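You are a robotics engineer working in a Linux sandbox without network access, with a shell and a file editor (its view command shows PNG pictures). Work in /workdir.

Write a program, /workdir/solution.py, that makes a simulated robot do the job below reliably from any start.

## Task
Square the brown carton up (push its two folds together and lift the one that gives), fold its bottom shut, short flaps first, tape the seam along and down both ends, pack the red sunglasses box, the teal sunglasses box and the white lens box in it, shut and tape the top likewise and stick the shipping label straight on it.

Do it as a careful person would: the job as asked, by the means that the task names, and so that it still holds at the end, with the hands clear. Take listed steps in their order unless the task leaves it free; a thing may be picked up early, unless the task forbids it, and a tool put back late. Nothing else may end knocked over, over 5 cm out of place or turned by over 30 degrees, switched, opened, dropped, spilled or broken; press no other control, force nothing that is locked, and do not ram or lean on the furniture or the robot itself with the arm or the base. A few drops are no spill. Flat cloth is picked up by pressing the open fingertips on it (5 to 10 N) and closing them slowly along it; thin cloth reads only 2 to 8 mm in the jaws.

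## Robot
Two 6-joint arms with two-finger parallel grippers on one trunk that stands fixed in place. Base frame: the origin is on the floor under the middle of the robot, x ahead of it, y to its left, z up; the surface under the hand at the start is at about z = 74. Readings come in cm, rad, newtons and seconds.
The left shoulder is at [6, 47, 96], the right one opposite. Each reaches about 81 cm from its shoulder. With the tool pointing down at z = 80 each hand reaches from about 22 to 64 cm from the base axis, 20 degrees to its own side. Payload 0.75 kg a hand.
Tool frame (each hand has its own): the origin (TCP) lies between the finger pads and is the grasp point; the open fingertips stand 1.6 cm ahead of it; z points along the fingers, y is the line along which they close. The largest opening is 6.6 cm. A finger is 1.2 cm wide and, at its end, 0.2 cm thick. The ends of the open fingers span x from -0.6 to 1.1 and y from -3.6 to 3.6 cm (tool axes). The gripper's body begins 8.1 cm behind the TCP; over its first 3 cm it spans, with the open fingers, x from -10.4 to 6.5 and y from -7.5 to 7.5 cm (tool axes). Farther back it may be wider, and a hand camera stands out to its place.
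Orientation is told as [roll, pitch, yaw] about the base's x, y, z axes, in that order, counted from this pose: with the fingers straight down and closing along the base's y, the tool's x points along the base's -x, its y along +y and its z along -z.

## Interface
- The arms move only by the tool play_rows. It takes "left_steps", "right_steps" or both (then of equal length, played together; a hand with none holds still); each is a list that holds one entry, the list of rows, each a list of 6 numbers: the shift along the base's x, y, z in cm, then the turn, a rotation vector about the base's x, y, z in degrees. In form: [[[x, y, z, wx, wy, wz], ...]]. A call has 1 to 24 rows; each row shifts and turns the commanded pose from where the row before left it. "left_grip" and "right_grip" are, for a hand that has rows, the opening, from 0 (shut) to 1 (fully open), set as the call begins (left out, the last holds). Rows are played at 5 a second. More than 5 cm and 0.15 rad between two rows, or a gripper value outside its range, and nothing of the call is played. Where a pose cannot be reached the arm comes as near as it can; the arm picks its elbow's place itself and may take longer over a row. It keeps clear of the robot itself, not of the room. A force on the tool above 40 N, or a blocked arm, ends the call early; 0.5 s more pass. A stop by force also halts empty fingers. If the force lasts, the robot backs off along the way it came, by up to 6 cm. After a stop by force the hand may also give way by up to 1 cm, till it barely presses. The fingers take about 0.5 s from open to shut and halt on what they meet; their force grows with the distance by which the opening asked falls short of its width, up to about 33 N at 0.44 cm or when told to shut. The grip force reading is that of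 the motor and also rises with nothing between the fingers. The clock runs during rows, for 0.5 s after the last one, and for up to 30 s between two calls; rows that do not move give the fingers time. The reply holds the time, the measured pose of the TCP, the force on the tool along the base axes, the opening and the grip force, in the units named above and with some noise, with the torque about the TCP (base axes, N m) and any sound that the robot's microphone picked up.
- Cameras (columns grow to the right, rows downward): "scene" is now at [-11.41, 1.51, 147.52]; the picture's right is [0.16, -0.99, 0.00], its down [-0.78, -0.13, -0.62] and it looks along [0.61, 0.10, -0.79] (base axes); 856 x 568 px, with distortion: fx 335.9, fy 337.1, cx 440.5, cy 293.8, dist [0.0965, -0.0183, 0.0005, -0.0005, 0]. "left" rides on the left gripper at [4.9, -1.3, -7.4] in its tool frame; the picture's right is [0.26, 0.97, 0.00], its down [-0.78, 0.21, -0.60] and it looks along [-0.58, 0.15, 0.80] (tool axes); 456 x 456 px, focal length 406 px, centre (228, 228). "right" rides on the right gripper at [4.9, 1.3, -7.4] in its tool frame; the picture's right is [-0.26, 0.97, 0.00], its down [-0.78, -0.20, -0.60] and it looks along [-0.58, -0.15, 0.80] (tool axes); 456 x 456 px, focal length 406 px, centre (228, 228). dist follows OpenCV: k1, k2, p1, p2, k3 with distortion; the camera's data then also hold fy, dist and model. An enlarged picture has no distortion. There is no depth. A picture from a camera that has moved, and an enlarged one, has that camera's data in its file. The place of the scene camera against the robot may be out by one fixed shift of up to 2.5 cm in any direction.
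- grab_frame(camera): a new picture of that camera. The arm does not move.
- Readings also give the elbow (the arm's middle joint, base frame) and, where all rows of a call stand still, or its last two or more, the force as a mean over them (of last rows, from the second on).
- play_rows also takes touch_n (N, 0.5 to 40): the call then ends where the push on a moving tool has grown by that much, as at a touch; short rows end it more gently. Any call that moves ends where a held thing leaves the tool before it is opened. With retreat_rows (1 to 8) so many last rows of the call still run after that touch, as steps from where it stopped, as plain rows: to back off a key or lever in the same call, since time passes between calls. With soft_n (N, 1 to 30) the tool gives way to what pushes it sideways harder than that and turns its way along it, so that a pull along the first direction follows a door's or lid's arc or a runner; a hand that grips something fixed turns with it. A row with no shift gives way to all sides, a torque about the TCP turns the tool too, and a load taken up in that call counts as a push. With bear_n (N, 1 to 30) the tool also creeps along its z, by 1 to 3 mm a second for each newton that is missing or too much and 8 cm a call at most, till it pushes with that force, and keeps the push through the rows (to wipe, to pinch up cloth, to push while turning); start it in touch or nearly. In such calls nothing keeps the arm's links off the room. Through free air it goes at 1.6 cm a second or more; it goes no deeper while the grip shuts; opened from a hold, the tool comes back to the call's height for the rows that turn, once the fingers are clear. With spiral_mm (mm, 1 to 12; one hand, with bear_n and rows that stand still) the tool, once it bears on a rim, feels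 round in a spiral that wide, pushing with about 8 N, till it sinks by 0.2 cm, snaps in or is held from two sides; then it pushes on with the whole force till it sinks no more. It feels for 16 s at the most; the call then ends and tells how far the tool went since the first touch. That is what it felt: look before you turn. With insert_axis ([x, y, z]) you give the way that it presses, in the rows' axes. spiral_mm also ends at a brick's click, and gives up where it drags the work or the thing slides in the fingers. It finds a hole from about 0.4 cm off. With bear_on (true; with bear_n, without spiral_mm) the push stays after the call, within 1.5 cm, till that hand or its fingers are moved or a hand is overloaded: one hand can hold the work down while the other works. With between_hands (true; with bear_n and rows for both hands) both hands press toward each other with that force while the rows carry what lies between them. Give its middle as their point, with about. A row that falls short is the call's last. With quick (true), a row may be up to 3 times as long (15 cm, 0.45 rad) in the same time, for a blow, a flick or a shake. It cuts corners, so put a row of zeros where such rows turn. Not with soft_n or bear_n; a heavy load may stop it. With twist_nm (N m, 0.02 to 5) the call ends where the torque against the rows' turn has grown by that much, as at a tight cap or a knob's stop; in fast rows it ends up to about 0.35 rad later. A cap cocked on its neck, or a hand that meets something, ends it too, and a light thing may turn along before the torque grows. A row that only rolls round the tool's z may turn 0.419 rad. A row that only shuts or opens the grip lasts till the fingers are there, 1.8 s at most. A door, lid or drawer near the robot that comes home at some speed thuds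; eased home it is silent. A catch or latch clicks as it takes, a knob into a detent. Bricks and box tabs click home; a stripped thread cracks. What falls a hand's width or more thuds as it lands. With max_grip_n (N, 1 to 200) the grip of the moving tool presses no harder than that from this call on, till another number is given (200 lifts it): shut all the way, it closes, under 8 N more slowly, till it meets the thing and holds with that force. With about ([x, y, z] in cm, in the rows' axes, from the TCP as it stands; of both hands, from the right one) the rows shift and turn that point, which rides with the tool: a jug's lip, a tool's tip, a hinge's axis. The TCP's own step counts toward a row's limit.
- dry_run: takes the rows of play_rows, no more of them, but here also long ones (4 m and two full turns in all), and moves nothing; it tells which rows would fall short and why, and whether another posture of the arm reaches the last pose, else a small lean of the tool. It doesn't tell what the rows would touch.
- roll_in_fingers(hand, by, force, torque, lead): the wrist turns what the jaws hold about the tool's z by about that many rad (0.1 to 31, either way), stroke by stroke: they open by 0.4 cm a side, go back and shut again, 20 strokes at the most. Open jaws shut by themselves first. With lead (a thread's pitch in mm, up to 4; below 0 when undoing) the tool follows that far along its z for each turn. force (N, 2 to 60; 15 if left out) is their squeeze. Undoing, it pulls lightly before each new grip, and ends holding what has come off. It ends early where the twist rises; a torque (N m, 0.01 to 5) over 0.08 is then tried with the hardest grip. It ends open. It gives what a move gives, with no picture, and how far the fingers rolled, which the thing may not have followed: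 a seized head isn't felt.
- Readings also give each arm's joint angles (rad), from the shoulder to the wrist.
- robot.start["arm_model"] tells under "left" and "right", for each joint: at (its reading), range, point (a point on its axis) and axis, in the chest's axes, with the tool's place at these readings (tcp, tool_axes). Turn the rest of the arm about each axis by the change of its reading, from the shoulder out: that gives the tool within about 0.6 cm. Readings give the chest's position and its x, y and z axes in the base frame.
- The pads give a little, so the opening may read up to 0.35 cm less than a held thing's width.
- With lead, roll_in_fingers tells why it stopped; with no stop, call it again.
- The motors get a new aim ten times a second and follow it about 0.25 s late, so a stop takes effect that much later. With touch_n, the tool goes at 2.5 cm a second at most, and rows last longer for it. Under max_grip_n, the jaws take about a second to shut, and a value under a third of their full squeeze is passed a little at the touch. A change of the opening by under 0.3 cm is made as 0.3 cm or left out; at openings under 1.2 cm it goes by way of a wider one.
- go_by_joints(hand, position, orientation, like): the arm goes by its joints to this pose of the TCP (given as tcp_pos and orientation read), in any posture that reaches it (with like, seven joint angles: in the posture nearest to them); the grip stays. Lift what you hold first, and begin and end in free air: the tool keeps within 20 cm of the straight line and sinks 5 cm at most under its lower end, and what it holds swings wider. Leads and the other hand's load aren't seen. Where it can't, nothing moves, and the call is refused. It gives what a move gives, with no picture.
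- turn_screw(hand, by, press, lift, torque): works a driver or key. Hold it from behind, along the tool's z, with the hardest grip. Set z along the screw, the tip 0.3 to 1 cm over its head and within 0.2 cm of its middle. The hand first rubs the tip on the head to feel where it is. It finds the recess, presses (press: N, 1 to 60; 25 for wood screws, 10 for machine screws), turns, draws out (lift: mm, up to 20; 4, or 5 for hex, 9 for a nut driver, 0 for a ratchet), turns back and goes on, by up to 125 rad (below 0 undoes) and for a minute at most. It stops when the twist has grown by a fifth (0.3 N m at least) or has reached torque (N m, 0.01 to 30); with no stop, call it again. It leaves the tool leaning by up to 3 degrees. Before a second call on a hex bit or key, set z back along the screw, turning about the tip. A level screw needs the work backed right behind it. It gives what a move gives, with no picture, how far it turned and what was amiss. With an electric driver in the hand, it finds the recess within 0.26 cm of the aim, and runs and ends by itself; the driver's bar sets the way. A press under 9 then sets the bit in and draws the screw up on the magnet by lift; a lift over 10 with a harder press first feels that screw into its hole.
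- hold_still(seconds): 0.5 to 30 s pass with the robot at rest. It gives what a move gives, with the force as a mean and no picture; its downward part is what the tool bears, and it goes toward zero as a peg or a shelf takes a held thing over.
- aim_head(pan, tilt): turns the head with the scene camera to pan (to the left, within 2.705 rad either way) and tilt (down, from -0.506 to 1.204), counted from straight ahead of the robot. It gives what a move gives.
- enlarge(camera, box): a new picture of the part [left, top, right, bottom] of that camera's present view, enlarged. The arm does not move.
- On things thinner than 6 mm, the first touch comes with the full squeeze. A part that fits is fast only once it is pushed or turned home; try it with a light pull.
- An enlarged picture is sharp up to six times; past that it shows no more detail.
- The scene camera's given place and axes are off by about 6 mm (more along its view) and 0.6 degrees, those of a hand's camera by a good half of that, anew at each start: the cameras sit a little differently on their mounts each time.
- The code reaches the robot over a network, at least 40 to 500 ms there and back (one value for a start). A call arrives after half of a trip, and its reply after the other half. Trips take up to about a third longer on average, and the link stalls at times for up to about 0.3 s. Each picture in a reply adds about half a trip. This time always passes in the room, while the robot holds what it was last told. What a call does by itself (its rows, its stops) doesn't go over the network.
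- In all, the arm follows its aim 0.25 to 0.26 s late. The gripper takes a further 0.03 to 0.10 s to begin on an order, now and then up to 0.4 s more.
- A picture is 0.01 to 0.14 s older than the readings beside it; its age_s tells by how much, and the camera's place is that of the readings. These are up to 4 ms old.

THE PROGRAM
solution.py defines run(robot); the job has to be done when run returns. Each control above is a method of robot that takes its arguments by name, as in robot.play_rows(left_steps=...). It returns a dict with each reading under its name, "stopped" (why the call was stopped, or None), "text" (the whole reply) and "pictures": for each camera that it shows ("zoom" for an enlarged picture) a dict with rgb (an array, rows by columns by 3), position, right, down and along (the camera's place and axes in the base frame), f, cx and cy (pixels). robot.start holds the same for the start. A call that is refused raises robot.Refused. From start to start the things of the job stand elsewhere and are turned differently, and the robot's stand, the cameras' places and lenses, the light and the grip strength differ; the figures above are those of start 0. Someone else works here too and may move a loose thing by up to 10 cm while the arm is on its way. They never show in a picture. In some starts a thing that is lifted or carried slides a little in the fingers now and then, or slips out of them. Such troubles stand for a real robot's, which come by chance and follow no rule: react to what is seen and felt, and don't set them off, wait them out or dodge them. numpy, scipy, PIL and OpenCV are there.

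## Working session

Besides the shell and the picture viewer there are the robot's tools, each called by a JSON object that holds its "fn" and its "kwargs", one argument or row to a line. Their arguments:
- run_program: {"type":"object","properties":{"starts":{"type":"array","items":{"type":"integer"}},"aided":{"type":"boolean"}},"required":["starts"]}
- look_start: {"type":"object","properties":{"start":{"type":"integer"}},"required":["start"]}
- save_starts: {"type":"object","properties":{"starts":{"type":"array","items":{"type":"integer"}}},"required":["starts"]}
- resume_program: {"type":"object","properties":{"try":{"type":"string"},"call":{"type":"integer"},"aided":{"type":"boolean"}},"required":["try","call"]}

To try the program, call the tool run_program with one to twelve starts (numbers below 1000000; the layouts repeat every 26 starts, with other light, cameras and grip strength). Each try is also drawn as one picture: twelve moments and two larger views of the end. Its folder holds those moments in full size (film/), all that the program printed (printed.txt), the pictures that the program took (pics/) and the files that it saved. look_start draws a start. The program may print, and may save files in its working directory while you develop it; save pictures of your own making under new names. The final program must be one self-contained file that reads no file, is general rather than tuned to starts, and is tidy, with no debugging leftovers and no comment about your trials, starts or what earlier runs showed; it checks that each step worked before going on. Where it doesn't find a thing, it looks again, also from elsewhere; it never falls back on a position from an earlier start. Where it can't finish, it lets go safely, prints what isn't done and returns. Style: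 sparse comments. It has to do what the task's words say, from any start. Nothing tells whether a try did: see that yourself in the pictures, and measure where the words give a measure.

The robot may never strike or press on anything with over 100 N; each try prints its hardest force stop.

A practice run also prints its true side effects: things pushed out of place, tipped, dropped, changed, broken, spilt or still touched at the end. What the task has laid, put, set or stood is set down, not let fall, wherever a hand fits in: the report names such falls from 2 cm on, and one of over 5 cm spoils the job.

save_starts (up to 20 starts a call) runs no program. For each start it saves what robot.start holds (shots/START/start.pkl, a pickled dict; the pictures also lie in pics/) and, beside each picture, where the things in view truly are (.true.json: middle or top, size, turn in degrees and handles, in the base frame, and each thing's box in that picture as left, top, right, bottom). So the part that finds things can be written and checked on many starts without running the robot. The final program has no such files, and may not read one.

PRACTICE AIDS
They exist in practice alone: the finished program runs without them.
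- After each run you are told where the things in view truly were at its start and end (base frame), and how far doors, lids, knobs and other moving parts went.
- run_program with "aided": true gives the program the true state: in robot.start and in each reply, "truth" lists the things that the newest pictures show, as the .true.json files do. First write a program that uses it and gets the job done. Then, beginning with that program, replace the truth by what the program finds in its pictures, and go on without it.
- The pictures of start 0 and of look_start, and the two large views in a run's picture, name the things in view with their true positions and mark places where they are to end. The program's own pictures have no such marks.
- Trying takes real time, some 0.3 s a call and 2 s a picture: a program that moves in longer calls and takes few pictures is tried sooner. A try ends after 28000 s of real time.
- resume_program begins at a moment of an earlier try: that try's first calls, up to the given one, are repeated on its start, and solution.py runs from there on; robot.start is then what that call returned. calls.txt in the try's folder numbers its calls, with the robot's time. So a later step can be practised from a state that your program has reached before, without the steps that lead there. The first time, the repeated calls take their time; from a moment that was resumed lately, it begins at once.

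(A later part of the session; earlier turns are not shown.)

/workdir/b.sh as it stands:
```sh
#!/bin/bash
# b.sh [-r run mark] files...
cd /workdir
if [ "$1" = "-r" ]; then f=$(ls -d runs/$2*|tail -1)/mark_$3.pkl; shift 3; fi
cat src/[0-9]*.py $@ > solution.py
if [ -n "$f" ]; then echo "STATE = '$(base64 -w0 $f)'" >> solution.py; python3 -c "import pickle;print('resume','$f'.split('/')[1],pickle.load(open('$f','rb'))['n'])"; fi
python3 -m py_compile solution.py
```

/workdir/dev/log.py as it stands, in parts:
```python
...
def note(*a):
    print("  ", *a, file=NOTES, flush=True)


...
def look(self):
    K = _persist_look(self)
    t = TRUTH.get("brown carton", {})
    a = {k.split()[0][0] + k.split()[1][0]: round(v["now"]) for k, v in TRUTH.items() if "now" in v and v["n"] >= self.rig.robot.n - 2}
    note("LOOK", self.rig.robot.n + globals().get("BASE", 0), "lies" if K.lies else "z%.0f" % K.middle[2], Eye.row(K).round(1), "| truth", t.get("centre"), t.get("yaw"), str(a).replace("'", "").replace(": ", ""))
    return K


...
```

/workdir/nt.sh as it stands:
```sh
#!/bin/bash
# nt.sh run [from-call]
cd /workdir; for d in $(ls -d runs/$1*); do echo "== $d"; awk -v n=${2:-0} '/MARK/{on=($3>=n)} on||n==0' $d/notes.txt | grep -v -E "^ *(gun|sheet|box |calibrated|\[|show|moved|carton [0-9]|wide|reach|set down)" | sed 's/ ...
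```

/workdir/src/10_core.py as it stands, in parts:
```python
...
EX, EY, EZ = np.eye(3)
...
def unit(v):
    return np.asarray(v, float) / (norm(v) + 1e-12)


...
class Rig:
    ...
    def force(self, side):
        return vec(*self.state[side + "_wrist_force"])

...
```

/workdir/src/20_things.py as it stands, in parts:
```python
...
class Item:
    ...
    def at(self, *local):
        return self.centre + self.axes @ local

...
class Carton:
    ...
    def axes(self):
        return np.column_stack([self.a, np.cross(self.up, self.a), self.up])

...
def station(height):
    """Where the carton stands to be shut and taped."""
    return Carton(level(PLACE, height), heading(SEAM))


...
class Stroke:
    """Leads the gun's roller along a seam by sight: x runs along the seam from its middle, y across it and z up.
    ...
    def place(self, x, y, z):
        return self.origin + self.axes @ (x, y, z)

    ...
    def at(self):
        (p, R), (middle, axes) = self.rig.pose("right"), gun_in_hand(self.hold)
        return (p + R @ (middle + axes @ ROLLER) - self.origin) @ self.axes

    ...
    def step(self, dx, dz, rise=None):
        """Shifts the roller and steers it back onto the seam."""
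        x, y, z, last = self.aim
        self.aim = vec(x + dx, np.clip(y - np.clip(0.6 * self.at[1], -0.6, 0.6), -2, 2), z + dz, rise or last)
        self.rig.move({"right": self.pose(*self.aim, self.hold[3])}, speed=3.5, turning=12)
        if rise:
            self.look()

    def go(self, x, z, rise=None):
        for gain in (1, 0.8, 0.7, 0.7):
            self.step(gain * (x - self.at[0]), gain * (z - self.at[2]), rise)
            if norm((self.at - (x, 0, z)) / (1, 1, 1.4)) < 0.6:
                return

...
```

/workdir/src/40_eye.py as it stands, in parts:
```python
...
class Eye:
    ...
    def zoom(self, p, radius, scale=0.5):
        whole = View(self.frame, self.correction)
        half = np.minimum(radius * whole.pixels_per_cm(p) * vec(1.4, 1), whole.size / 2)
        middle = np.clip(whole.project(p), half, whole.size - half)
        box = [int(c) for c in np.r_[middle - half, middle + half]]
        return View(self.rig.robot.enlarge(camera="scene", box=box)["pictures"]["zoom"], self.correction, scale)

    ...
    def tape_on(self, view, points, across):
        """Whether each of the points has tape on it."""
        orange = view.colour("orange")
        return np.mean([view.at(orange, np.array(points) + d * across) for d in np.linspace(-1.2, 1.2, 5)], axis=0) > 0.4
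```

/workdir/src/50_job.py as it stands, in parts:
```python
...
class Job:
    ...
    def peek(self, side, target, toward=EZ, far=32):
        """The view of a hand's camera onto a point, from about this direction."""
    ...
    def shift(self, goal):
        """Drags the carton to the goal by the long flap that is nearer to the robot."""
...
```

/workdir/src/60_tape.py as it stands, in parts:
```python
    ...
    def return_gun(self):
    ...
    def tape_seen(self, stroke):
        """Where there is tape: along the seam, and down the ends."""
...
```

```bash
cd /workdir && cat src/50_job.py
```

```text
# ---------------------------------------------------------------- the job

REST = {"left": (vec(27, 52, 108), DOWN), "right": (vec(27, -52, 108), DOWN)}


def slope(R, way):
    """How far the shut fingers' face toward way overhangs (above 0) or slopes back, for each cm of height."""
    edges = np.array([(x, y, -1) for x in (0.16, -0.4) for y in (-0.45, 0.45)]) @ R.T
    return (edges @ way / np.maximum(edges[:, 2], 0.05)).max()


def arc(pose_at, start, end, step=12.0):
    return [pose_at(t) for t in np.linspace(start, end, int(abs(end - start) / step) + 2)[1:]]


class Job:
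    def __init__(self, robot):
        self.rig = Rig(robot)
        self.eye = Eye(self.rig)
        self.near, self.edge = 17.0, 40.0
        self.carton, self.label, self.taped = None, None, 0
        self.items, self.parked, self.packed = {}, set(), set()
        self.done, self.cramped, self.seen = [], False, []

    # ------------------------------------------------------------ moving about

    def around(self, *without):
        """All that the arms have to keep clear of: the stand, the leaflet, the wall with its shelf, and the things."""
        found = [*STAND, block((self.near + 58.5, self.edge - 60, TABLE + 8), turn(EY, 20), (21, 66, 34))]
        found += [block((self.near + x + 20, 0, z), np.eye(3), (40, 300, h)) for x, z, h in ((62, 100, 120), (39, 150, 34))]
        for name, item in self.items.items():
            if name not in without:
                found += item.blocks()
        return found + ([] if "carton" in without or self.carton is None else self.carton.blocks())

    def plan(self, side, options, blocks, gap=0.0, others=None):
        best = choose(side, options, blocks, gap, others)
        if best is None or best[0] < 0:
            raise NoWay("the %s arm finds no way to work there" % side)
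        note("plan", side, round(best[0], 2), best[-1] if isinstance(best[-1], tuple) else "")
        return best[1] if len(best) == 2 else best[1:]

    @property
    def packing_place(self):
        x = max(33, self.near + 11)
        return Carton(vec(x, 47 - np.sqrt(55.5 ** 2 - (x - 6) ** 2), ON_BOTTOM), heading(-60))

    def enter(self, side, path, gap=None):
        self.rig.travel(side, path, self.around(), gap)

    def approach(self, paths, gap):
        """Brings the hands to the start of their paths, and makes sure that the carton is still where it was."""
        for side, path in paths.items():
            self.enter(side, path, gap)
        if self.eye.carton_moved(self.carton):
            raise Trouble("the carton has been moved")

    def expect(self, kind, angle):
        self.carton.flaps.update({flap: max(t, angle) for flap, t in self.carton.flaps.items() if flap[0] == kind})

    def pinch(self, poses):
        """Shuts the fingers on flaps while the hands go to these poses."""
        rig = self.rig
        rig.move(poses, speed=4, gaps=dict.fromkeys(poses, 0), max_grip_n=200)
        rig.move(poses)
        note("pinch", [rig.gap(side) for side in poses])
        self.eye.show("pinched")
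        if min(rig.gap(side) for side in poses) < 0.1:
            raise Trouble("the fingers have missed a flap")

    def rest(self, *sides):
        for side in sides or SIDES:
            self.enter(side, [REST[side]])

    def peek(self, side, target, toward=EZ, far=32):
        """The view of a hand's camera onto a point, from about this direction."""
        k = 1 if side == "left" else -1
        lens, sight = vec(4.9, -1.3 * k, -7.4), tool(vec(-0.58, 0.15 * k, 0.8), EY)
        options = []
        for (yaw, tilt), roll in product([(0, 0), *product(range(0, 360, 60), (0.2, 0.5))], range(0, 360, 45)):
            R = tool(-toward - tilt * heading(yaw), heading(roll))
            options.append((3 * tilt, [(target - far * R[:, 2] - R @ sight.T @ lens, R @ sight.T)]))
        self.enter(side, self.plan(side, options, self.around(), OPEN), OPEN)
        return self.eye.hand(side)

    def views(self, side):
        """The scene camera's view, and then others from a hand over its half of the table."""
        yield self.eye.scene()
        for x, y in product((14, 34), (14, 36) if side == "left" else (92, 70)):
            try:
                yield self.peek(side, vec(self.near + x, self.edge - y, TABLE), far=40)
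            except NoWay:
                continue

    def find(self, side, what, finder):
        for view in self.views(side):
            found = finder(view)
            if found:
                return found
        raise Trouble("%s isn't to be seen" % what)

    def find_gun(self):
        self.items["gun"] = self.find("right", "the tape gun", self.eye.gun)

    def find_label(self):
        self.label = self.find("left", "the label", self.eye.label_on_feeder)
        self.items["feeder"] = Item(self.label.at(1.4, 0, 0), self.label.yaw, FEEDER)

    def find_boxes(self):
        K, missing = self.carton, set(BOXES) - self.packed
        avoid = [self.items[name].block(1.5) for name in ("gun", "feeder")] + [block(K.middle, K.axes, (24, 17, 11))] * (not K.lies)

        def finder(view):
            found = self.eye.boxes(view, sorted(missing), avoid, K)
            self.items.update(found)
            missing.difference_update(found)
            return not missing

        self.find("left", "a box", finder)

    # ------------------------------------------------------------ the boxes

    def reach_down(self, side, pose, height):
        """Lowers the open hand onto a thing; if it meets something on the way it goes back up."""
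        rig = self.rig
        rig.move({side: shifted(pose, height * EZ)}, speed=6)
        rig.settle(side, pose[0] + height * EZ)
        rig.touch(side, (pose[0][2] + 0.5 - rig.pose(side)[0][2]) * EZ, 9)
        note("reach", rig.pose(side)[0] - pose[0])
        return rig.pose(side)[0][2] < pose[0][2] + 1.1

    def take(self, name, side, grasp):
        """Takes a box and lifts it."""
        rig, item = self.rig, self.items[name]
        self.enter(side, [item.held(grasp, lift) for lift in (7, 0)], OPEN)
        if self.reach_down(side, item.held(grasp), 5.5) and not self.eye.box_moved(name, item):
            rig.grip(side, 0, max_grip_n=10)
            rig.grip(side, 0)
            note("gap", name, rig.gap(side))
            if 3.3 < rig.gap(side) < item.size[1] + 1.4:
                rig.nudge(side, 8 * EZ, speed=10)
                rig.load[side] = self.items.pop(name).balls(grasp)
                return
            rig.grip(side, OPEN)
        rig.nudge(side, 8 * EZ, speed=6)
        raise Trouble("the %s box isn't where it was" % name)

    def set_down(self, side, pose):
        """Lowers what the hand holds until it is borne, and lets go."""
        rig = self.rig
        rig.move({side: shifted(pose, 1.8 * EZ)}, speed=5)
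        rig.touch(side, (pose[0][2] - 1.5 - rig.pose(side)[0][2]) * EZ)
        note("set down", rig.pose(side)[0] - pose[0])
        rig.grip(side, OPEN)
        rig.load[side] = np.zeros((0, 4))

    def handy(self, name, item, room=1.2):
        """Whether the left hand could take a box from there with the carton standing ready for it."""
        blocks = self.around(name, "carton") + self.packing_place.blocks()
        return any(merit("left", [item.held(grasp, 7), item.held(grasp)], blocks, OPEN, floor=room) > room
                   for grasp in (tip(-0.2 * EZ, leaning(flip, lean)) for flip in (0, 180) for lean in ((40, 30) if name == "white" else (0,))))

    def spare_places(self, name, zones, reach):
        """Free places on the table for a box, the best first."""
        item, found = self.items[name], []
        others = [b for n, i in self.items.items() if n != name for b in i.blocks()] + self.carton.blocks()
        for x, y, yaw in product(np.arange(self.near + 2, 60, 1.5), np.arange(self.edge - 2.5, -6, -1.5), range(0, 180, 15)):
            spot = Item((x, y), yaw, item.size)
            rim, far = spot.outline(), norm(spot.centre[:2] - SHOULDER["left"][:2])
            if far < reach and rim[:, 0].min() > max(self.near, 22) and rim[:, 1].max() < self.edge and all(distance(rim, b).min() > 0 for b in zones):
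                room = min(distance(rim, b).min() for b in others)
                found += [(max(0, far - 50) / 6 - min(room, 3.5) - rim[:, 1].min() / 8 + rim[:, 0].max() / 30, spot)] * int(room > 1.6)
        return sorted(found, key=lambda s: s[0])

    def park(self, name, zones):
        """Moves a box out of the zones, to where the left hand can take it from above; failing that, nearer to that hand."""
        item, blocks, rig = self.items[name], self.around(name), self.rig
        holds = []
        for side, (cost, grasp) in product(SIDES, item.grasps(skew=True)):
            m = merit(side, [item.held(grasp, 7), item.held(grasp)], blocks, OPEN, floor=0)
            holds += [(cost - min(m, 1.2) + 0.5 * (side == "right"), side, grasp)] * int(m > 0)
        holds.sort(key=lambda h: h[0])
        best, far = None, norm(item.centre[:2] - SHOULDER["left"][:2])
        for final in (True, False) if holds else ():
            for cost, spot in self.spare_places(name, zones * final, 57 if final else min(66, far - 5))[::3]:
                if best is not None and cost + holds[0][0] > best[0] or final and not self.handy(name, spot):
                    continue
                for (more, side, grasp), half in product(holds[:10] + holds[10::6], (0, 180)):
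                    goal = Item(spot.centre, spot.yaw + half, item.size)
                    total = cost + more + abs(wrap(goal.yaw - item.yaw)) / 300
                    if (best is None or total < best[0]) and merit(side, [goal.held(grasp, 7), goal.held(grasp)], blocks, OPEN, floor=0.5) > 0.5:
                        best = total, side, grasp, goal
            if best:
                break
        else:
            raise NoWay("no room for the %s box" % name)
        _, side, grasp, goal = best
        note("park", name, side, grasp[1][:, 2] @ item.axes.T @ item.axes, goal.centre, goal.yaw)
        self.take(name, side, grasp)
        self.enter(side, [goal.held(grasp, 7), goal.held(grasp)])
        self.set_down(side, goal.held(grasp))
        rig.nudge(side, 8 * EZ)
        self.items[name] = goal
        self.parked |= {name} if final else set()
        self.rest(side)

    def pack(self, name, lane):
        """Lays a long box beside a long wall (lane 1 or -1) at the left end, or the short one (lane 0) at the right end.

        The hand only fits the middle of the carton, so the long boxes go in tilted."""
        K, rig, item = self.carton, self.rig, self.items[name]
        a = K.a * (1 if K.a[1] < 0 else -1)
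        way, side = (-a, lane * np.cross(EZ, a)) if lane else (a, np.cross(EZ, a))
        tilt, half = 21 * abs(lane), item.size / 2
        floor = level(K.middle, TABLE + 2 * K.BOARD + half[2] * cos(tilt) + half[1] * sin(tilt)) + 10.9 * sin(tilt) * side
        far, low = K.LONG - half[0], 1.5 if lane else 5.5
        stations = [(2 if lane else 0, 20.5), (far - 2, low), (far + 0.5, low), (far + 0.5, 0)]
        inner = K.blocks() + [block(level(K.middle - 4 * a, TABLE), K.axes, (16, 17, 10))] * (lane == 0)
        options = []
        for (cost, grasp), flip in product(item.grasps(), (0, 180)):
            A = turn(np.cross(side, EZ), tilt) @ turn(EZ, azimuth(a) + flip)
            inside = [(floor + d * way + z * EZ + A @ grasp[0], A @ grasp[1]) for d, z in stations]
            room = min(clearance(arm_balls("left", *pose, OPEN), inner) for pose in between([shifted(pose, -0.5 * way) for pose in inside]))
            if room > -0.8 and merit("left", [item.held(grasp, 7), item.held(grasp)], self.around(name), OPEN, floor=0.3) > 0.3:
                options.append((cost / 2 - 3 * min(room, 0.8), inside, grasp, (round(room, 1), grasp[1][:, 2].round(2), flip)))
        path, grasp, _ = self.plan("left", options, self.around(name, "carton"), OPEN)
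        self.take(name, "left", grasp)
        self.enter("left", path)
        self.eye.show("over carton")
        rig.move({"left": path[1]}, speed=6)
        rig.settle("left", path[1][0])
        rig.nudge("left", 2.5 * way, speed=3)
        self.eye.show("inside")
        for dodge in (0, 1.2, -2.4):
            if dodge:
                rig.nudge("left", 2 * EZ + dodge * side)
            down = path[3][0][2] - 1.5 - rig.pose("left")[0][2]
            rig.touch("left", down * EZ + 0.8 * way)
            note("set down", (rig.pose("left")[0] - path[3][0]) @ np.c_[way, side, EZ])
            if rig.pose("left")[0][2] < path[3][0][2] + 1.3:
                break
        rig.grip("left", OPEN)
        rig.load["left"] = np.zeros((0, 4))
        rig.move({"left": [shifted(rig.aim["left"], 6 * EZ), shifted(path[0], 1 * EZ)]}, speed=8)

    # ------------------------------------------------------------ the flat carton

    def flat_spot(self):
        """The nearest place for the flat carton from which it can be opened and taken up."""
        K = self.carton
        fixed = [b for b in self.around("carton", *BOXES)]
        spots = []
        for dx, dy, twist in product(range(0, 17, 2), range(0, 15, 2), range(-10, 31, 5)):
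            goal = Item(K.middle + (dx, dy, 0), K.yaw + twist, FLAT)
            rims = [Item(K.middle + t * vec(dx, dy, 0), K.yaw + t * twist, FLAT).outline() for t in (0.5, 1)]
            room = min(distance(np.vstack(rims), b).min() for b in fixed)
            fold, flap = goal.at(-20.5, -2.5, 0), goal.at(4, -11.4, 0)
            cost = max(0, 37 - flap[0]) + max(0, norm(level(fold - SHOULDER["left"], 0)) - 68) + max(0, abs(goal.yaw + 82) - 14) / 4
            moved = np.hypot(dx, dy) + abs(twist) / 2
            if abs(twist) <= 2.5 * np.hypot(dx, dy):
                spots.append((cost + (moved / 8 + 1.5 + 3 * max(0, 2 - room) if moved else 0), goal))
        return min(spots, key=lambda s: s[0])[1]

    def work_zones(self):
        P = self.packing_place
        return [block(level(PLACE, TABLE), turn(EZ, SEAM), (31, 27, 20)), block(level(P.middle, TABLE), P.axes, (28.5, 21.5, 20))]

    def make_room(self, goal):
        K = self.carton
        zones = [goal.block(2), block(goal.at(-27, -2.5, 0), goal.axes, (14, 15, 20)), *self.work_zones()]
        if norm(level(goal.centre - K.middle, 0)) > 1:
            zones.append(Item((K.middle + goal.centre) / 2, (K.yaw + goal.yaw) / 2, FLAT).block(2))
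        for name in sorted(BOXES, key=lambda n: -self.items[n].centre[1]):
            item = self.items[name]
            hinders = min(distance(item.outline(), b).min() for b in zones) < -0.7
            if hinders or name not in self.parked and not self.handy(name, item, 0.6):
                try:
                    self.park(name, zones)
                    return True
                except NoWay:
                    if hinders:
                        raise

    def shift_flat(self, goal):
        """Drags the flat carton along the table under the open fingertips."""
        K, rig = self.carton, self.rig
< truncated lines 289-373 >
...n else 26.5)
        options = []
        for goal, dip, aside, k, along in product(goals, range(12, 70, 8), range(-15, 61, 15), (1, -1), (-5,) if thin else (0, 4, 8)):
            flat = tool(turn(EZ, aside) @ -n, k * EZ)

            def held(t, dip, rise=0.0):
                crease = Carton.lying(foot, K.yaw, t).on_flap("long", 1, 0, 0, along) + (rise - 0.2) * EZ
                return crease + out * (cos(dip) * n + sin(dip) * EZ), turn(a, -dip) @ flat

            grip, R = K.on_flap("long", 1, 0, out, along) - 0.2 * EZ, turn(a, -dip) @ flat
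            stood = goal.on_flap("long", 1, 0, out, along), goal.axes @ K.axes.T @ flat
            raising = [held(36, (dip + 16) / 2), held(50, 16), held(65, 12, 0.5), held(84, 12, 1)] if thin else [held(K.corner, dip)]
            swung = level(raising[-1][0] + 0.3 * (stood[0] - raising[-1][0]), high), turn(a, -50) @ flat
            path = [(grip + 5 * n + 7 * EZ, R), (grip + 5 * n + 0.5 * EZ, R), (grip, R), held(K.corner, dip), *raising,
                    shifted(raising[-1], 5 * EZ), swung, (level(stood[0], high), stood[1]), shifted(stood, 2.5 * EZ), stood]
            options.append((dip / 50 + abs(aside) / 120 + along / 15 + goals.index(goal) / 4, path, goal, (dip, aside, k, along, goal.middle, goal.yaw)))
        path, goal, _ = self.plan("right", options, self.around("carton"), 5.5)
        self.approach({"right": path}, 5.5)
        rig.move({"right": path[1:3]}, speed=7)
        self.eye.show("before pinch")
        self.pinch({"right": path[3]})
        if thin:
            rig.move({"right": path[4:-5]}, speed=6)
            rig.wait(10)
            self.eye.show("raised")
            rig.move({"left": [shifted(rig.aim["left"], 1.5 * EZ - a), shifted(rig.aim["left"], 10 * EZ - 8 * a)], "right": path[-5]})
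            self.rest("left")
        rig.move({"right": path[-5:-2]}, speed=10, turning=25)
        self.eye.show("hanging")
        rig.move({"right": path[-2]}, speed=6)
        rig.touch("right", -4.5 * EZ)
        self.eye.show("standing")
        rig.grip("right", 3.0)
        rig.move({"right": backed(rig.aim["right"], 7)})
        self.carton = goal

    # ------------------------------------------------------------ the flaps

    def ends(self, kind, K=None):
        """Which of two opposite flaps falls to which hand."""
        K = K or self.carton
        k = max((-1, 1), key=lambda k: K.hinge(kind, k)[0][1] - 0.3 * K.hinge(kind, k)[0][0])
        return {"left": (kind, k), "right": (kind, -k)}

    def pair(self, options, blocks, gap):
        """Paths for both hands that keep clear of each other; options gives those of one hand."""
        plans = []
        for first, second in (SIDES, SIDES[::-1]):
            one = choose(first, options(first), blocks, gap)
            two = choose(second, options(second), blocks, gap, [arm_balls(first, *pose, gap) for pose in one[1]])
            plans.append((min(one[0], two[0]), {first: one[1:], second: two[1:]}))
            if plans[-1][0] > 0.8:
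                break
        room, plan = max(plans, key=lambda p: p[0])
        note("pair", round(room, 2), [plan[s][-1] for s in SIDES])
        if room < -0.3:
            raise NoWay("the arms find no way to work together there")
        return plan

    def square(self, goal):
        """Takes the open tube by its short flaps, bends its corners past square if it is still thin, and sets it down square."""
        K, rig, flaps = self.carton, self.rig, self.ends("short")
        yaw, over, error = K.yaw + wrap(goal.yaw - K.yaw, 180), K.corner < 72, np.clip(K.corner - 90, -12, 12)
        error *= not over and abs(error) > 4

        def stage(t, corner, lift):
            middle = level(K.middle + t * (goal.middle - K.middle), K.middle[2] + lift)
            return Carton(middle, heading(K.yaw + t * (yaw - K.yaw)), EZ, corner)

        high = 5 if norm(level(goal.middle - K.middle, 0)) + abs(yaw - K.yaw) / 5 > 3 or over else 1.5
        stages = [stage(0, K.corner, 0), stage(0, K.corner, high)]
        if over:
            stages += [stage(0, c, high) for c in np.linspace(K.corner, 134, 6)[1:]] + [stage(0.2, 110, high)]
        stages += [stage(t, 90 - error, high) for t in (0.5, 1)] + [stage(1, 90 - error, 0)]

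        def options(side):
            for lean, aside, q in product((0, 8, 16), range(-40, 41, 10), (1, -1)):
                path = []
                for C in stages:
                    _, u, half = C.hinge(*flaps[side])
                    R = tool(sin(lean) * u - cos(lean) * EZ + np.tan(np.radians(aside)) * unit(half), q * (cos(lean) * u + sin(lean) * EZ))
                    path.append((C.on_flap(*flaps[side], -lean, 6.9) + 0.18 * u, R))
                astride = tip(K.on_flap(*flaps[side], K.flaps[flaps[side]], 5.3) + 0.4 * K.hinge(*flaps[side])[1], path[0][1])
                yield lean / 16 + abs(aside) / 60, [shifted(astride, 6 * EZ), astride] + path + [backed(path[-1], 5.5)], (lean, aside, q)

        plan = self.pair(options, self.around("carton"), 4.0)
        paths = {s: plan[s][0] for s in SIDES}
        self.approach(paths, 5.0)
        rig.move({s: paths[s][1] for s in SIDES}, speed=5)
        for s in SIDES:
            rig.settle(s, paths[s][1][0])
        self.pinch({s: shifted(paths[s][2], rig.aim[s][0] - paths[s][1][0]) for s in SIDES})
        if over:
            rig.move({s: paths[s][3:9] for s in SIDES}, speed=8, turning=25)
            rig.wait(10)
            self.eye.show("over")
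        rig.move({s: paths[s][9 if over else 3:-2] for s in SIDES}, speed=8, turning=25)
        self.eye.show("carried")
        rig.move({s: paths[s][-2] for s in SIDES}, speed=4)
        self.eye.show("down")
        rig.move({s: rig.aim[s] for s in SIDES}, gaps=dict.fromkeys(SIDES, 4.5))
        rig.move({s: paths[s][-1] for s in SIDES})
        self.carton = stage(1, 90, 0)

    def fold(self):
        """Folds the short flaps against each other with the outer fingers' pads, so that the carton stays put."""
        K, rig, flaps, end, gap = self.carton, self.rig, self.ends("short"), 80, 5.0
        blocks = self.around("carton") + [K.flap(*f, t) for f, t in K.flaps.items() if f[0] == "long"]

        def options(side):
            flap = flaps[side]
            _, u, half = K.hinge(*flap)
            for lean, aside, q in product((10, 20, 30), range(-50, 51, 10), (1, -1)):
                R = tool(-EZ + np.tan(np.radians(lean)) * u + np.tan(np.radians(aside)) * unit(half), q * u)

                def pose(t, gap=gap, back=0.0, R=R, q=q):
                    return tip(K.on_flap(*flap, t, 6.3) - back * u + gap / 2 * q * R[:, 1], R)

                ready = pose(K.flaps[flap], OPEN, 2.2)
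                yield abs(aside) / 100 + abs(lean - 20) / 30, [shifted(ready, 5.5 * EZ), ready, pose(45), pose(end)], pose, (lean, aside, q)

        plan = self.pair(options, blocks, gap)
        pose, start = {s: plan[s][1] for s in SIDES}, {s: K.flaps[flaps[s]] for s in SIDES}
        self.approach({s: plan[s][0] for s in SIDES}, OPEN)
        rig.move({s: plan[s][0][1] for s in SIDES}, speed=6)
        rig.move({s: shifted(pose[s](start[s], back=0.3), 0.4 * EZ) for s in SIDES}, speed=3, gaps=dict.fromkeys(SIDES, gap))
        rig.move({s: [pose[s](t) for t in np.linspace(start[s], end, 10)[1:]] for s in SIDES}, speed=3)
        rig.wait(5)
        rig.move({s: [pose[s](60), pose[s](35, back=1), shifted(pose[s](10, back=1), 4 * EZ)] for s in SIDES}, speed=6)
        self.expect("short", 48)

    def tuck(self, end):
        """Bends both short flaps far into the carton, so that they stay nearly shut."""
        K, rig, flaps = self.carton, self.rig, self.ends("short")
        blocks = self.around("carton") + [K.flap(*f, t) for f, t in K.flaps.items() if f[0] == "long"]

        def options(side):
            flap = flaps[side]
            _, u, half = K.hinge(*flap)
            for lean, aside, roll in product((10, 17, 24), range(-20, 21, 10), range(0, 360, 15)):
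                R = tool(-EZ + np.tan(np.radians(lean)) * u + np.tan(np.radians(aside)) * unit(half), half) @ turn(EZ, roll)
                for along in (-2, 0, 2):
                    path = [tip(K.on_flap(*flap, t, 5.6, along), R) for t in (K.flaps[flap], 75, 95, 115, end)]
                    yield abs(aside) / 60 + abs(lean - 17) / 30 + abs(along) / 5, [shifted(path[0], 4 * EZ - u)] + path, (lean, aside, roll, along)

        plan = self.pair(options, blocks, 0.0)
        paths = {s: plan[s][0] for s in SIDES}
        self.approach(paths, 0)
        rig.move({s: paths[s][1:] for s in SIDES}, speed=4)
        self.eye.show("tucked")
        for s in SIDES:
            rig.settle(s, paths[s][-1][0])
        rig.wait(12)
        self.eye.show("held")
        rig.move({s: paths[s][-2::-1] + [backed(paths[s][0], 4)] for s in SIDES}, speed=7)
        self.expect("short", 76)
        self.done.append("tuck")

    def pinches(self, side, m, stages):
        """Ways to pinch a long flap near the end that falls to this hand, and to lead it through the stages: cartons and flap angles."""
        K = self.carton
        k = self.ends("short")[side][1]
        for aside, along, q in product(range(20, 71, 10), (7, 9), (1, -1)):
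            path, room = [], 1.5
            for C, t in stages:
                u = C.hinge("long", m)[1]
                normal = cos(t) * u - sin(t) * EZ
                z = -cos(aside) * (sin(t) * u + cos(t) * EZ) - sin(aside) * k * C.a
                path.append((C.on_flap("long", m, t, 6.6, k * (along + sin(aside))) + 0.18 * normal, tool(z, q * normal)))
                blocks = [C.flap("long", -m, K.flaps["long", -m]), block(C.middle, C.axes, (24, 17, 9))]
                room = min(room, clearance(arm_balls(side, *path[-1], 1.0), blocks))
            if room > 0:
                yield abs(aside - 45) / 50 - room, [backed(path[0], 7)] + path + [backed(path[-1], 7)], (aside, along, q, round(room, 1))

    def take_flap(self, side, path):
        self.approach({side: path}, 5.0)
        self.rig.move({side: path[1]}, speed=5)
        self.rig.settle(side, path[1][0])
        self.pinch({side: self.rig.aim[side]})

    def shift(self, goal):
        """Drags the carton to the goal by the long flap that is nearer to the robot."""
        K, rig = self.carton, self.rig
        m, yaw = -np.sign(K.b[0]).astype(int), wrap(goal.yaw - K.yaw, 180)
        stages = [(Carton(K.middle + t * (goal.middle - K.middle), heading(K.yaw + t * yaw), flaps=K.flaps), K.flaps["long", m]) for t in (0, 0.5, 1)]
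        plans = [(choose(side, self.pinches(side, m, stages), self.around("carton"), 3.0), side) for side in SIDES]
        (room, path, _), side = max((p for p in plans if p[0]), key=lambda p: p[0][0], default=((-1, 0, 0), 0))
        if room < 0:
            raise NoWay("no hand can draw the carton to its place")
        self.take_flap(side, path)
        rig.move({side: [shifted(pose, rig.aim[side][0] - path[1][0] + 0.4 * EZ) for pose in path[2:4]]}, speed=4, turning=12)
        rig.settle(side, path[3][0])
        rig.grip(side, 2.5)
        rig.move({side: path[4]})
        self.carton = stages[-1][0]

    def wedges(self, m):
        """Ways to put the open fingers between the short flaps, clear of the long flap that is to be bent."""
        K = self.carton
        for (lean, across), aside in product(((15, 1.8), (22, 2.5), (30, 3.6)), (-10, 0, 10)):
            R = tool(sin(lean) * m * K.b - cos(lean) * EZ + sin(aside) * K.a, K.a)
            down = tip(K.top + across * m * K.b - 3.3 * EZ, R if R[:, 0] @ K.b * m < 0 else R @ turn(EZ, 180))
            yield abs(aside) / 15 + abs(lean - 24) / 20, [shifted(down, 14 * EZ - 2 * m * K.b), shifted(down, 8 * EZ - 0.3 * m * K.b), down]

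    def bend_long(self, which, wedged):
        """Bends one of the long flaps in. The first would jam on the short flaps if the other hand did not wedge them down."""
        rig, fixed, plans = self.rig, self.around("carton"), []
        for (side, other), m in product((SIDES, SIDES[::-1]), which):
            room, wedge, away = 2.0, None, [arm_balls(other, *REST[other])]
            if wedged:
                room, wedge = choose(other, self.wedges(m), fixed, OPEN)
                away = [np.vstack([arm_balls(other, *pose, OPEN) for pose in wedge])] * 5 + away
            angles = np.maximum((0, 14, 28, 40, 56, 72, 56, 40), self.carton.flaps["long", m])
            pinch = choose(side, self.pinches(side, m, [(self.carton, t) for t in angles]), fixed, 3.0, away)
            if pinch:
                note(side, m, round(room, 2), round(pinch[0], 2), pinch[2])
                plans.append((min(room, pinch[0]) + min(pinch[2][3], 1), side, other, m, wedge, pinch[1]))
        if not plans or max(p[0] for p in plans) < 0:
            raise NoWay("no hand can take a long flap")
        _, side, other, m, wedge, pinch = max(plans, key=lambda p: p[0])
        self.enter(other, wedge or [REST[other]], OPEN)
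        self.take_flap(side, pinch)
        if wedged:
            rig.move({other: wedge[1:]}, speed=5)
            rig.settle(other, wedge[2][0])
        rig.move({side: [shifted(pose, -0.4 * EZ) for pose in pinch[2:5]]}, speed=4, turning=15)
        self.eye.show("started")
        if wedged:
            rig.move({other: wedge[1::-1]}, speed=8)
            self.rest(other)
        rig.move({side: [shifted(pose, -0.4 * EZ) for pose in pinch[5:7]]}, speed=4, turning=15)
        rig.wait(10)
        self.eye.show("held")
        rig.move({side: pinch[7:9]}, speed=5, turning=20)
        rig.grip(side, 2.5)
        rig.move({side: pinch[9]})
        self.carton.flaps["long", m] = 39.0
        self.expect("short", 85)

    def press_long(self):
        """Presses both long flaps shut for a while, after which one hand can hold them."""
        K, rig, flaps = self.carton, self.rig, self.ends("long")
        near = -np.sign(K.a[0]) * K.a * np.clip(K.hinge(*flaps["left"])[0][0] - 43, 0, 4)

        def options(side):
            flap = flaps[side]
            _, u, half = K.hinge(*flap)
            for lean, aside, roll in product((10, 20, 30, 40), range(-40, 41, 20), range(0, 360, 30)):
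                R = tool(-EZ + np.tan(np.radians(lean)) * u + np.tan(np.radians(aside)) * unit(half), half) @ turn(EZ, roll)
                path = [tip(K.on_flap(*flap, t, 6.2) + near, R) for t in (min(30, K.flaps[flap]), 55, 72, 90)]
                yield abs(aside) / 80 + abs(lean - 30) / 30, [shifted(path[0], 6 * EZ - u)] + path, (lean, aside, roll)

        plan = self.pair(options, self.around("carton"), 0.0)
        paths = {s: plan[s][0] for s in SIDES}
        self.approach(paths, 0)
        rig.move({s: paths[s][1:-1] + [shifted(paths[s][-1], -1.5 * EZ)] for s in SIDES}, speed=4)
        self.eye.show("pressed")
        rig.wait(12)
        rig.move({s: paths[s][-2::-1] for s in SIDES}, speed=7)
        K.flaps.update({flap: 53.0 for flap in flaps.values()})
        self.done.append("press")
```

```bash
cd /workdir && cat > dev/x.py <<'EOF'
def wall(self, way, zs, give=0.07, deep=2):
    gap = self.rig.gap("right")
    for _ in range(16):
        if self.rig.gap("right") < gap + give and abs(self.at[0]) > self.END - deep:
            self.step(0.5 * way, 0)
    x = self.at[0]; tell(self)
    for z in np.atleast_1d(zs):
        up = np.sign(z - self.at[2])
        for _ in range(12):
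            if up * (z - self.at[2]) > 0.2:
                self.step(0.5 * (x - self.at[0]), up * np.clip(0.7 * abs(z - self.at[2]), 0.6, 1.5))
        tell(self)
def tell(self):
    a=self.at; h=self.hold; self.look(); note("W",self.rig.robot.n,a.round(1),"seen",self.at.round(1),h.round(1),self.hold.round(1),(self.rig.force("right")@self.axes).round(),self.rig.gap("right")); self.hold=h
def trials(self, way, z):
    if way>0: return wall(self,way,z)
    e=self.END
    for rise,give,deep in ((30,0.07,2),(30,0.16,3),(24,0.18,3.2)):
        self.go(e+1.8,2,rise); self.go(e+1.5,-2,rise)
        wall(self,way,[-1.3,-6],give,deep)
        self.step(2.5+deep-2,0); self.step(0,9); self.step(-9,9,60)
        v=self.eye.zoom(self.place(13,0,-3),12); got=self.eye.tape_on(v,[self.place(12.4,0,-z) for z in (1,3,5)],self.axes[:,1]); note("TRIAL",rise,give,self.rig.robot.n,got)
        self.go(e+2,5,39)
        if got.all(): break
Stroke.wall=trials
_lay=Job.lay_tape
def lay(self,s):
    _lay(self,s); self.return_gun(); K=self.look(); s=Stroke(self.eye,K); self.tape_seen(s)
    v=self.peek("right", s.place(-12.4, 0, -2), unit(EZ - s.axes[:,0]), 24)
    note("FAR",self.rig.robot.n,self.eye.tape_on(v,[s.place(-12.4,0,-z) for z in (1,3,5)],s.axes[:,1]))
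    raise SystemExit
Job.lay_tape=lay
_tape=Job.tape
def tape(self):
    K=self.look(); self.shift(station(K.middle[2])); return _tape(self)
Job.tape=tape
TROUBLES=0
EOF
./b.sh -r 083_start3 461 dev/log.py dev/x.py
```

```text
resume 083_start3 461
```

{"fn": "resume_program", "kwargs": {
  "try": "083_start3",
  "call": 461
}}

```text
start 3: the program ran to its end; ended at 1114 s after 60 calls; force stops 0; side effects: parcel back bottom is still touched; parcel front bottom is still touched; parcel gun is still touched; white lens box was let fall 3 cm into its place; picture: runs/090_start3/film.png
truly, at the start (base frame, cm): brown carton middle [36.1, -19.7, 74.2], turned -96.0 degrees; red sunglasses box middle [41.6, 1.4, 76.1], turned -11.0 degrees; brown carton inside top [31.7, -19.2, 82.8], turned -96.0 degrees; teal sunglasses box middle [32.8, 22.2, 76.1], turned 84.0 degrees; white lens box middle [60.5, -5.2, 76.0], turned 81.0 degrees; shipping label middle [50.1, 18.3, 81.5], turned -101.0 degrees; brown carton left wall middle [36.5, -16.2, 74.9], turned to 2.0 degrees (shut 90.0, open 0.0); brown carton left top flap middle [45.4, -17.2, 74.9], turned to 0.0 degrees (shut 90.0, open 0.0); brown carton left bottom flap middle [27.6, -15.2, 74.9], turned to 0.0 degrees (shut 90.0, open 0.0); brown carton front top flap middle [45.4, -20.7, 74.2], turned to 0.0 degrees (shut 90.0, open 0.0); brown carton front bottom flap middle [26.8, -18.6, 74.2], turned to 0.0 degrees (shut 90.0, open 0.0); brown carton back wall middle [34.2, -36.6, 75.2], turned to 178.0 degrees (shut 90.0, open 0.0); brown carton back top flap middle [43.6, -37.6, 75.2], turned to 0.0 degrees (shut 90.0, open 0.0); brown carton back bottom flap middle [24.9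, -35.5, 75.2], turned to 0.0 degrees (shut 90.0, open 0.0); label feeder middle [52.7, 17.8, 77.7], turned -101.0 degrees; carton leaflet middle [76.3, -23.7, 87.3], turned -88.0 degrees
truly, at the end (base frame, cm): brown carton middle [33.4, -18.7, 87.6], turned -45.0 degrees; red sunglasses box middle [50.4, 31.3, 76.1], turned 2.0 degrees; brown carton inside top [39.5, -12.5, 92.1], turned -45.0 degrees; teal sunglasses box middle [30.2, 31.2, 76.1], turned 2.0 degrees; white lens box middle [27.0, 19.6, 76.0], turned 112.0 degrees; shipping label middle [50.1, 18.3, 81.5], turned -101.0 degrees; brown carton left bottom flap middle [34.0, -7.0, 92.3], turned to 90.0 degrees (shut 90.0, open 0.0); brown carton left wall middle [31.0, -3.9, 87.6], turned to 89.5 degrees (shut 90.0, open 0.0); red tape gun middle [53.9, -25.4, 99.1], turned -178.0 degrees; brown carton front bottom flap middle [36.5, -15.6, 92.7], turned to 89.9 degrees (shut 90.0, open 0.0); brown carton back bottom flap middle [42.7, -9.5, 92.7], turned to 90.3 degrees (shut 90.0, open 0.0); brown carton back wall middle [45.8, -6.4, 87.6], turned to 90.5 degrees (shut 90.0, open 0.0); brown carton right bottom flap middle [45.2, -18.1, 92.3], turned to 90.0 degrees (shut 90.0, open 0.0); brown carton left top flap middle [30.9, -3.9, 78.7], turned to -1.1 degrees (shut 90.0, open 0.0); brown carton right wall middle [48.2, -21.1, 87.6], turned to 89.5 degrees (shut 90.0, open 0.0); brown carton front top flap middle [33.5, -18.6, 78.3], turned to 0.8 degrees (shut 90.0, open 0.0)
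truly, parts that move: brown carton left wall turns from 90 (shut) to 0 (open) degrees: 2 at the start, 2 to 89.9 on the way, 89.5 at the end; brown carton left top flap turns from 90 (shut) to 0 (open) degrees: 0 at the start, -1.1 to 0 on the way, -1.1 at the end; brown carton left bottom flap turns from 90 (shut) to 0 (open) degrees: 0 at the start, 0 to 90 on the way, 90 at the end; brown carton front top flap turns from 90 (shut) to 0 (open) degrees: 0 at the start, 0 to 0.8 on the way, 0.8 at the end; brown carton front bottom flap turns from 90 (shut) to 0 (open) degrees: 0 at the start, 0 to 89.9 on the way, 89.9 at the end; brown carton back wall turns from 90 (shut) to 0 (open) degrees: 178 at the start, 90.1 to 178 on the way, 90.5 at the end; brown carton back top flap turns from 90 (shut) to 0 (open) degrees: 0 at the start, 0 to 2.2 on the way, 0.5 at the end; brown carton back bottom flap turns from 90 (shut) to 0 (open) degrees: 0 at the start, 0 to 90.3 on the way, 90.3 at the end
tape: the tape gun isn't to be seen in the hand
FAILED tape the bottom the tape gun isn't to be seen in the hand
cpu 4
```

```bash
cd /workdir && ./nt.sh 090
```

```text
== runs/090_start3
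@462 LOOK 465 z88 [38.1 -10.2 -42.6 89.5 85.9 86.8 52.6 55.6] | truth None None {}
 pinch [0.26]
 LOOK 484 z88 [39.3 -12.4 -45.9 88.8 86.6 86.5 53.4 54.3] | truth None None {}
 tape [0 0 0 0 0 0 0 0 0 0 0 0 0 0]
 plan right 1.27 
 gap gun 2.18
 plan left 1.88 
 plan left 2.0 
 TROUBLE 60 the tape gun isn't to be seen in the hand
```

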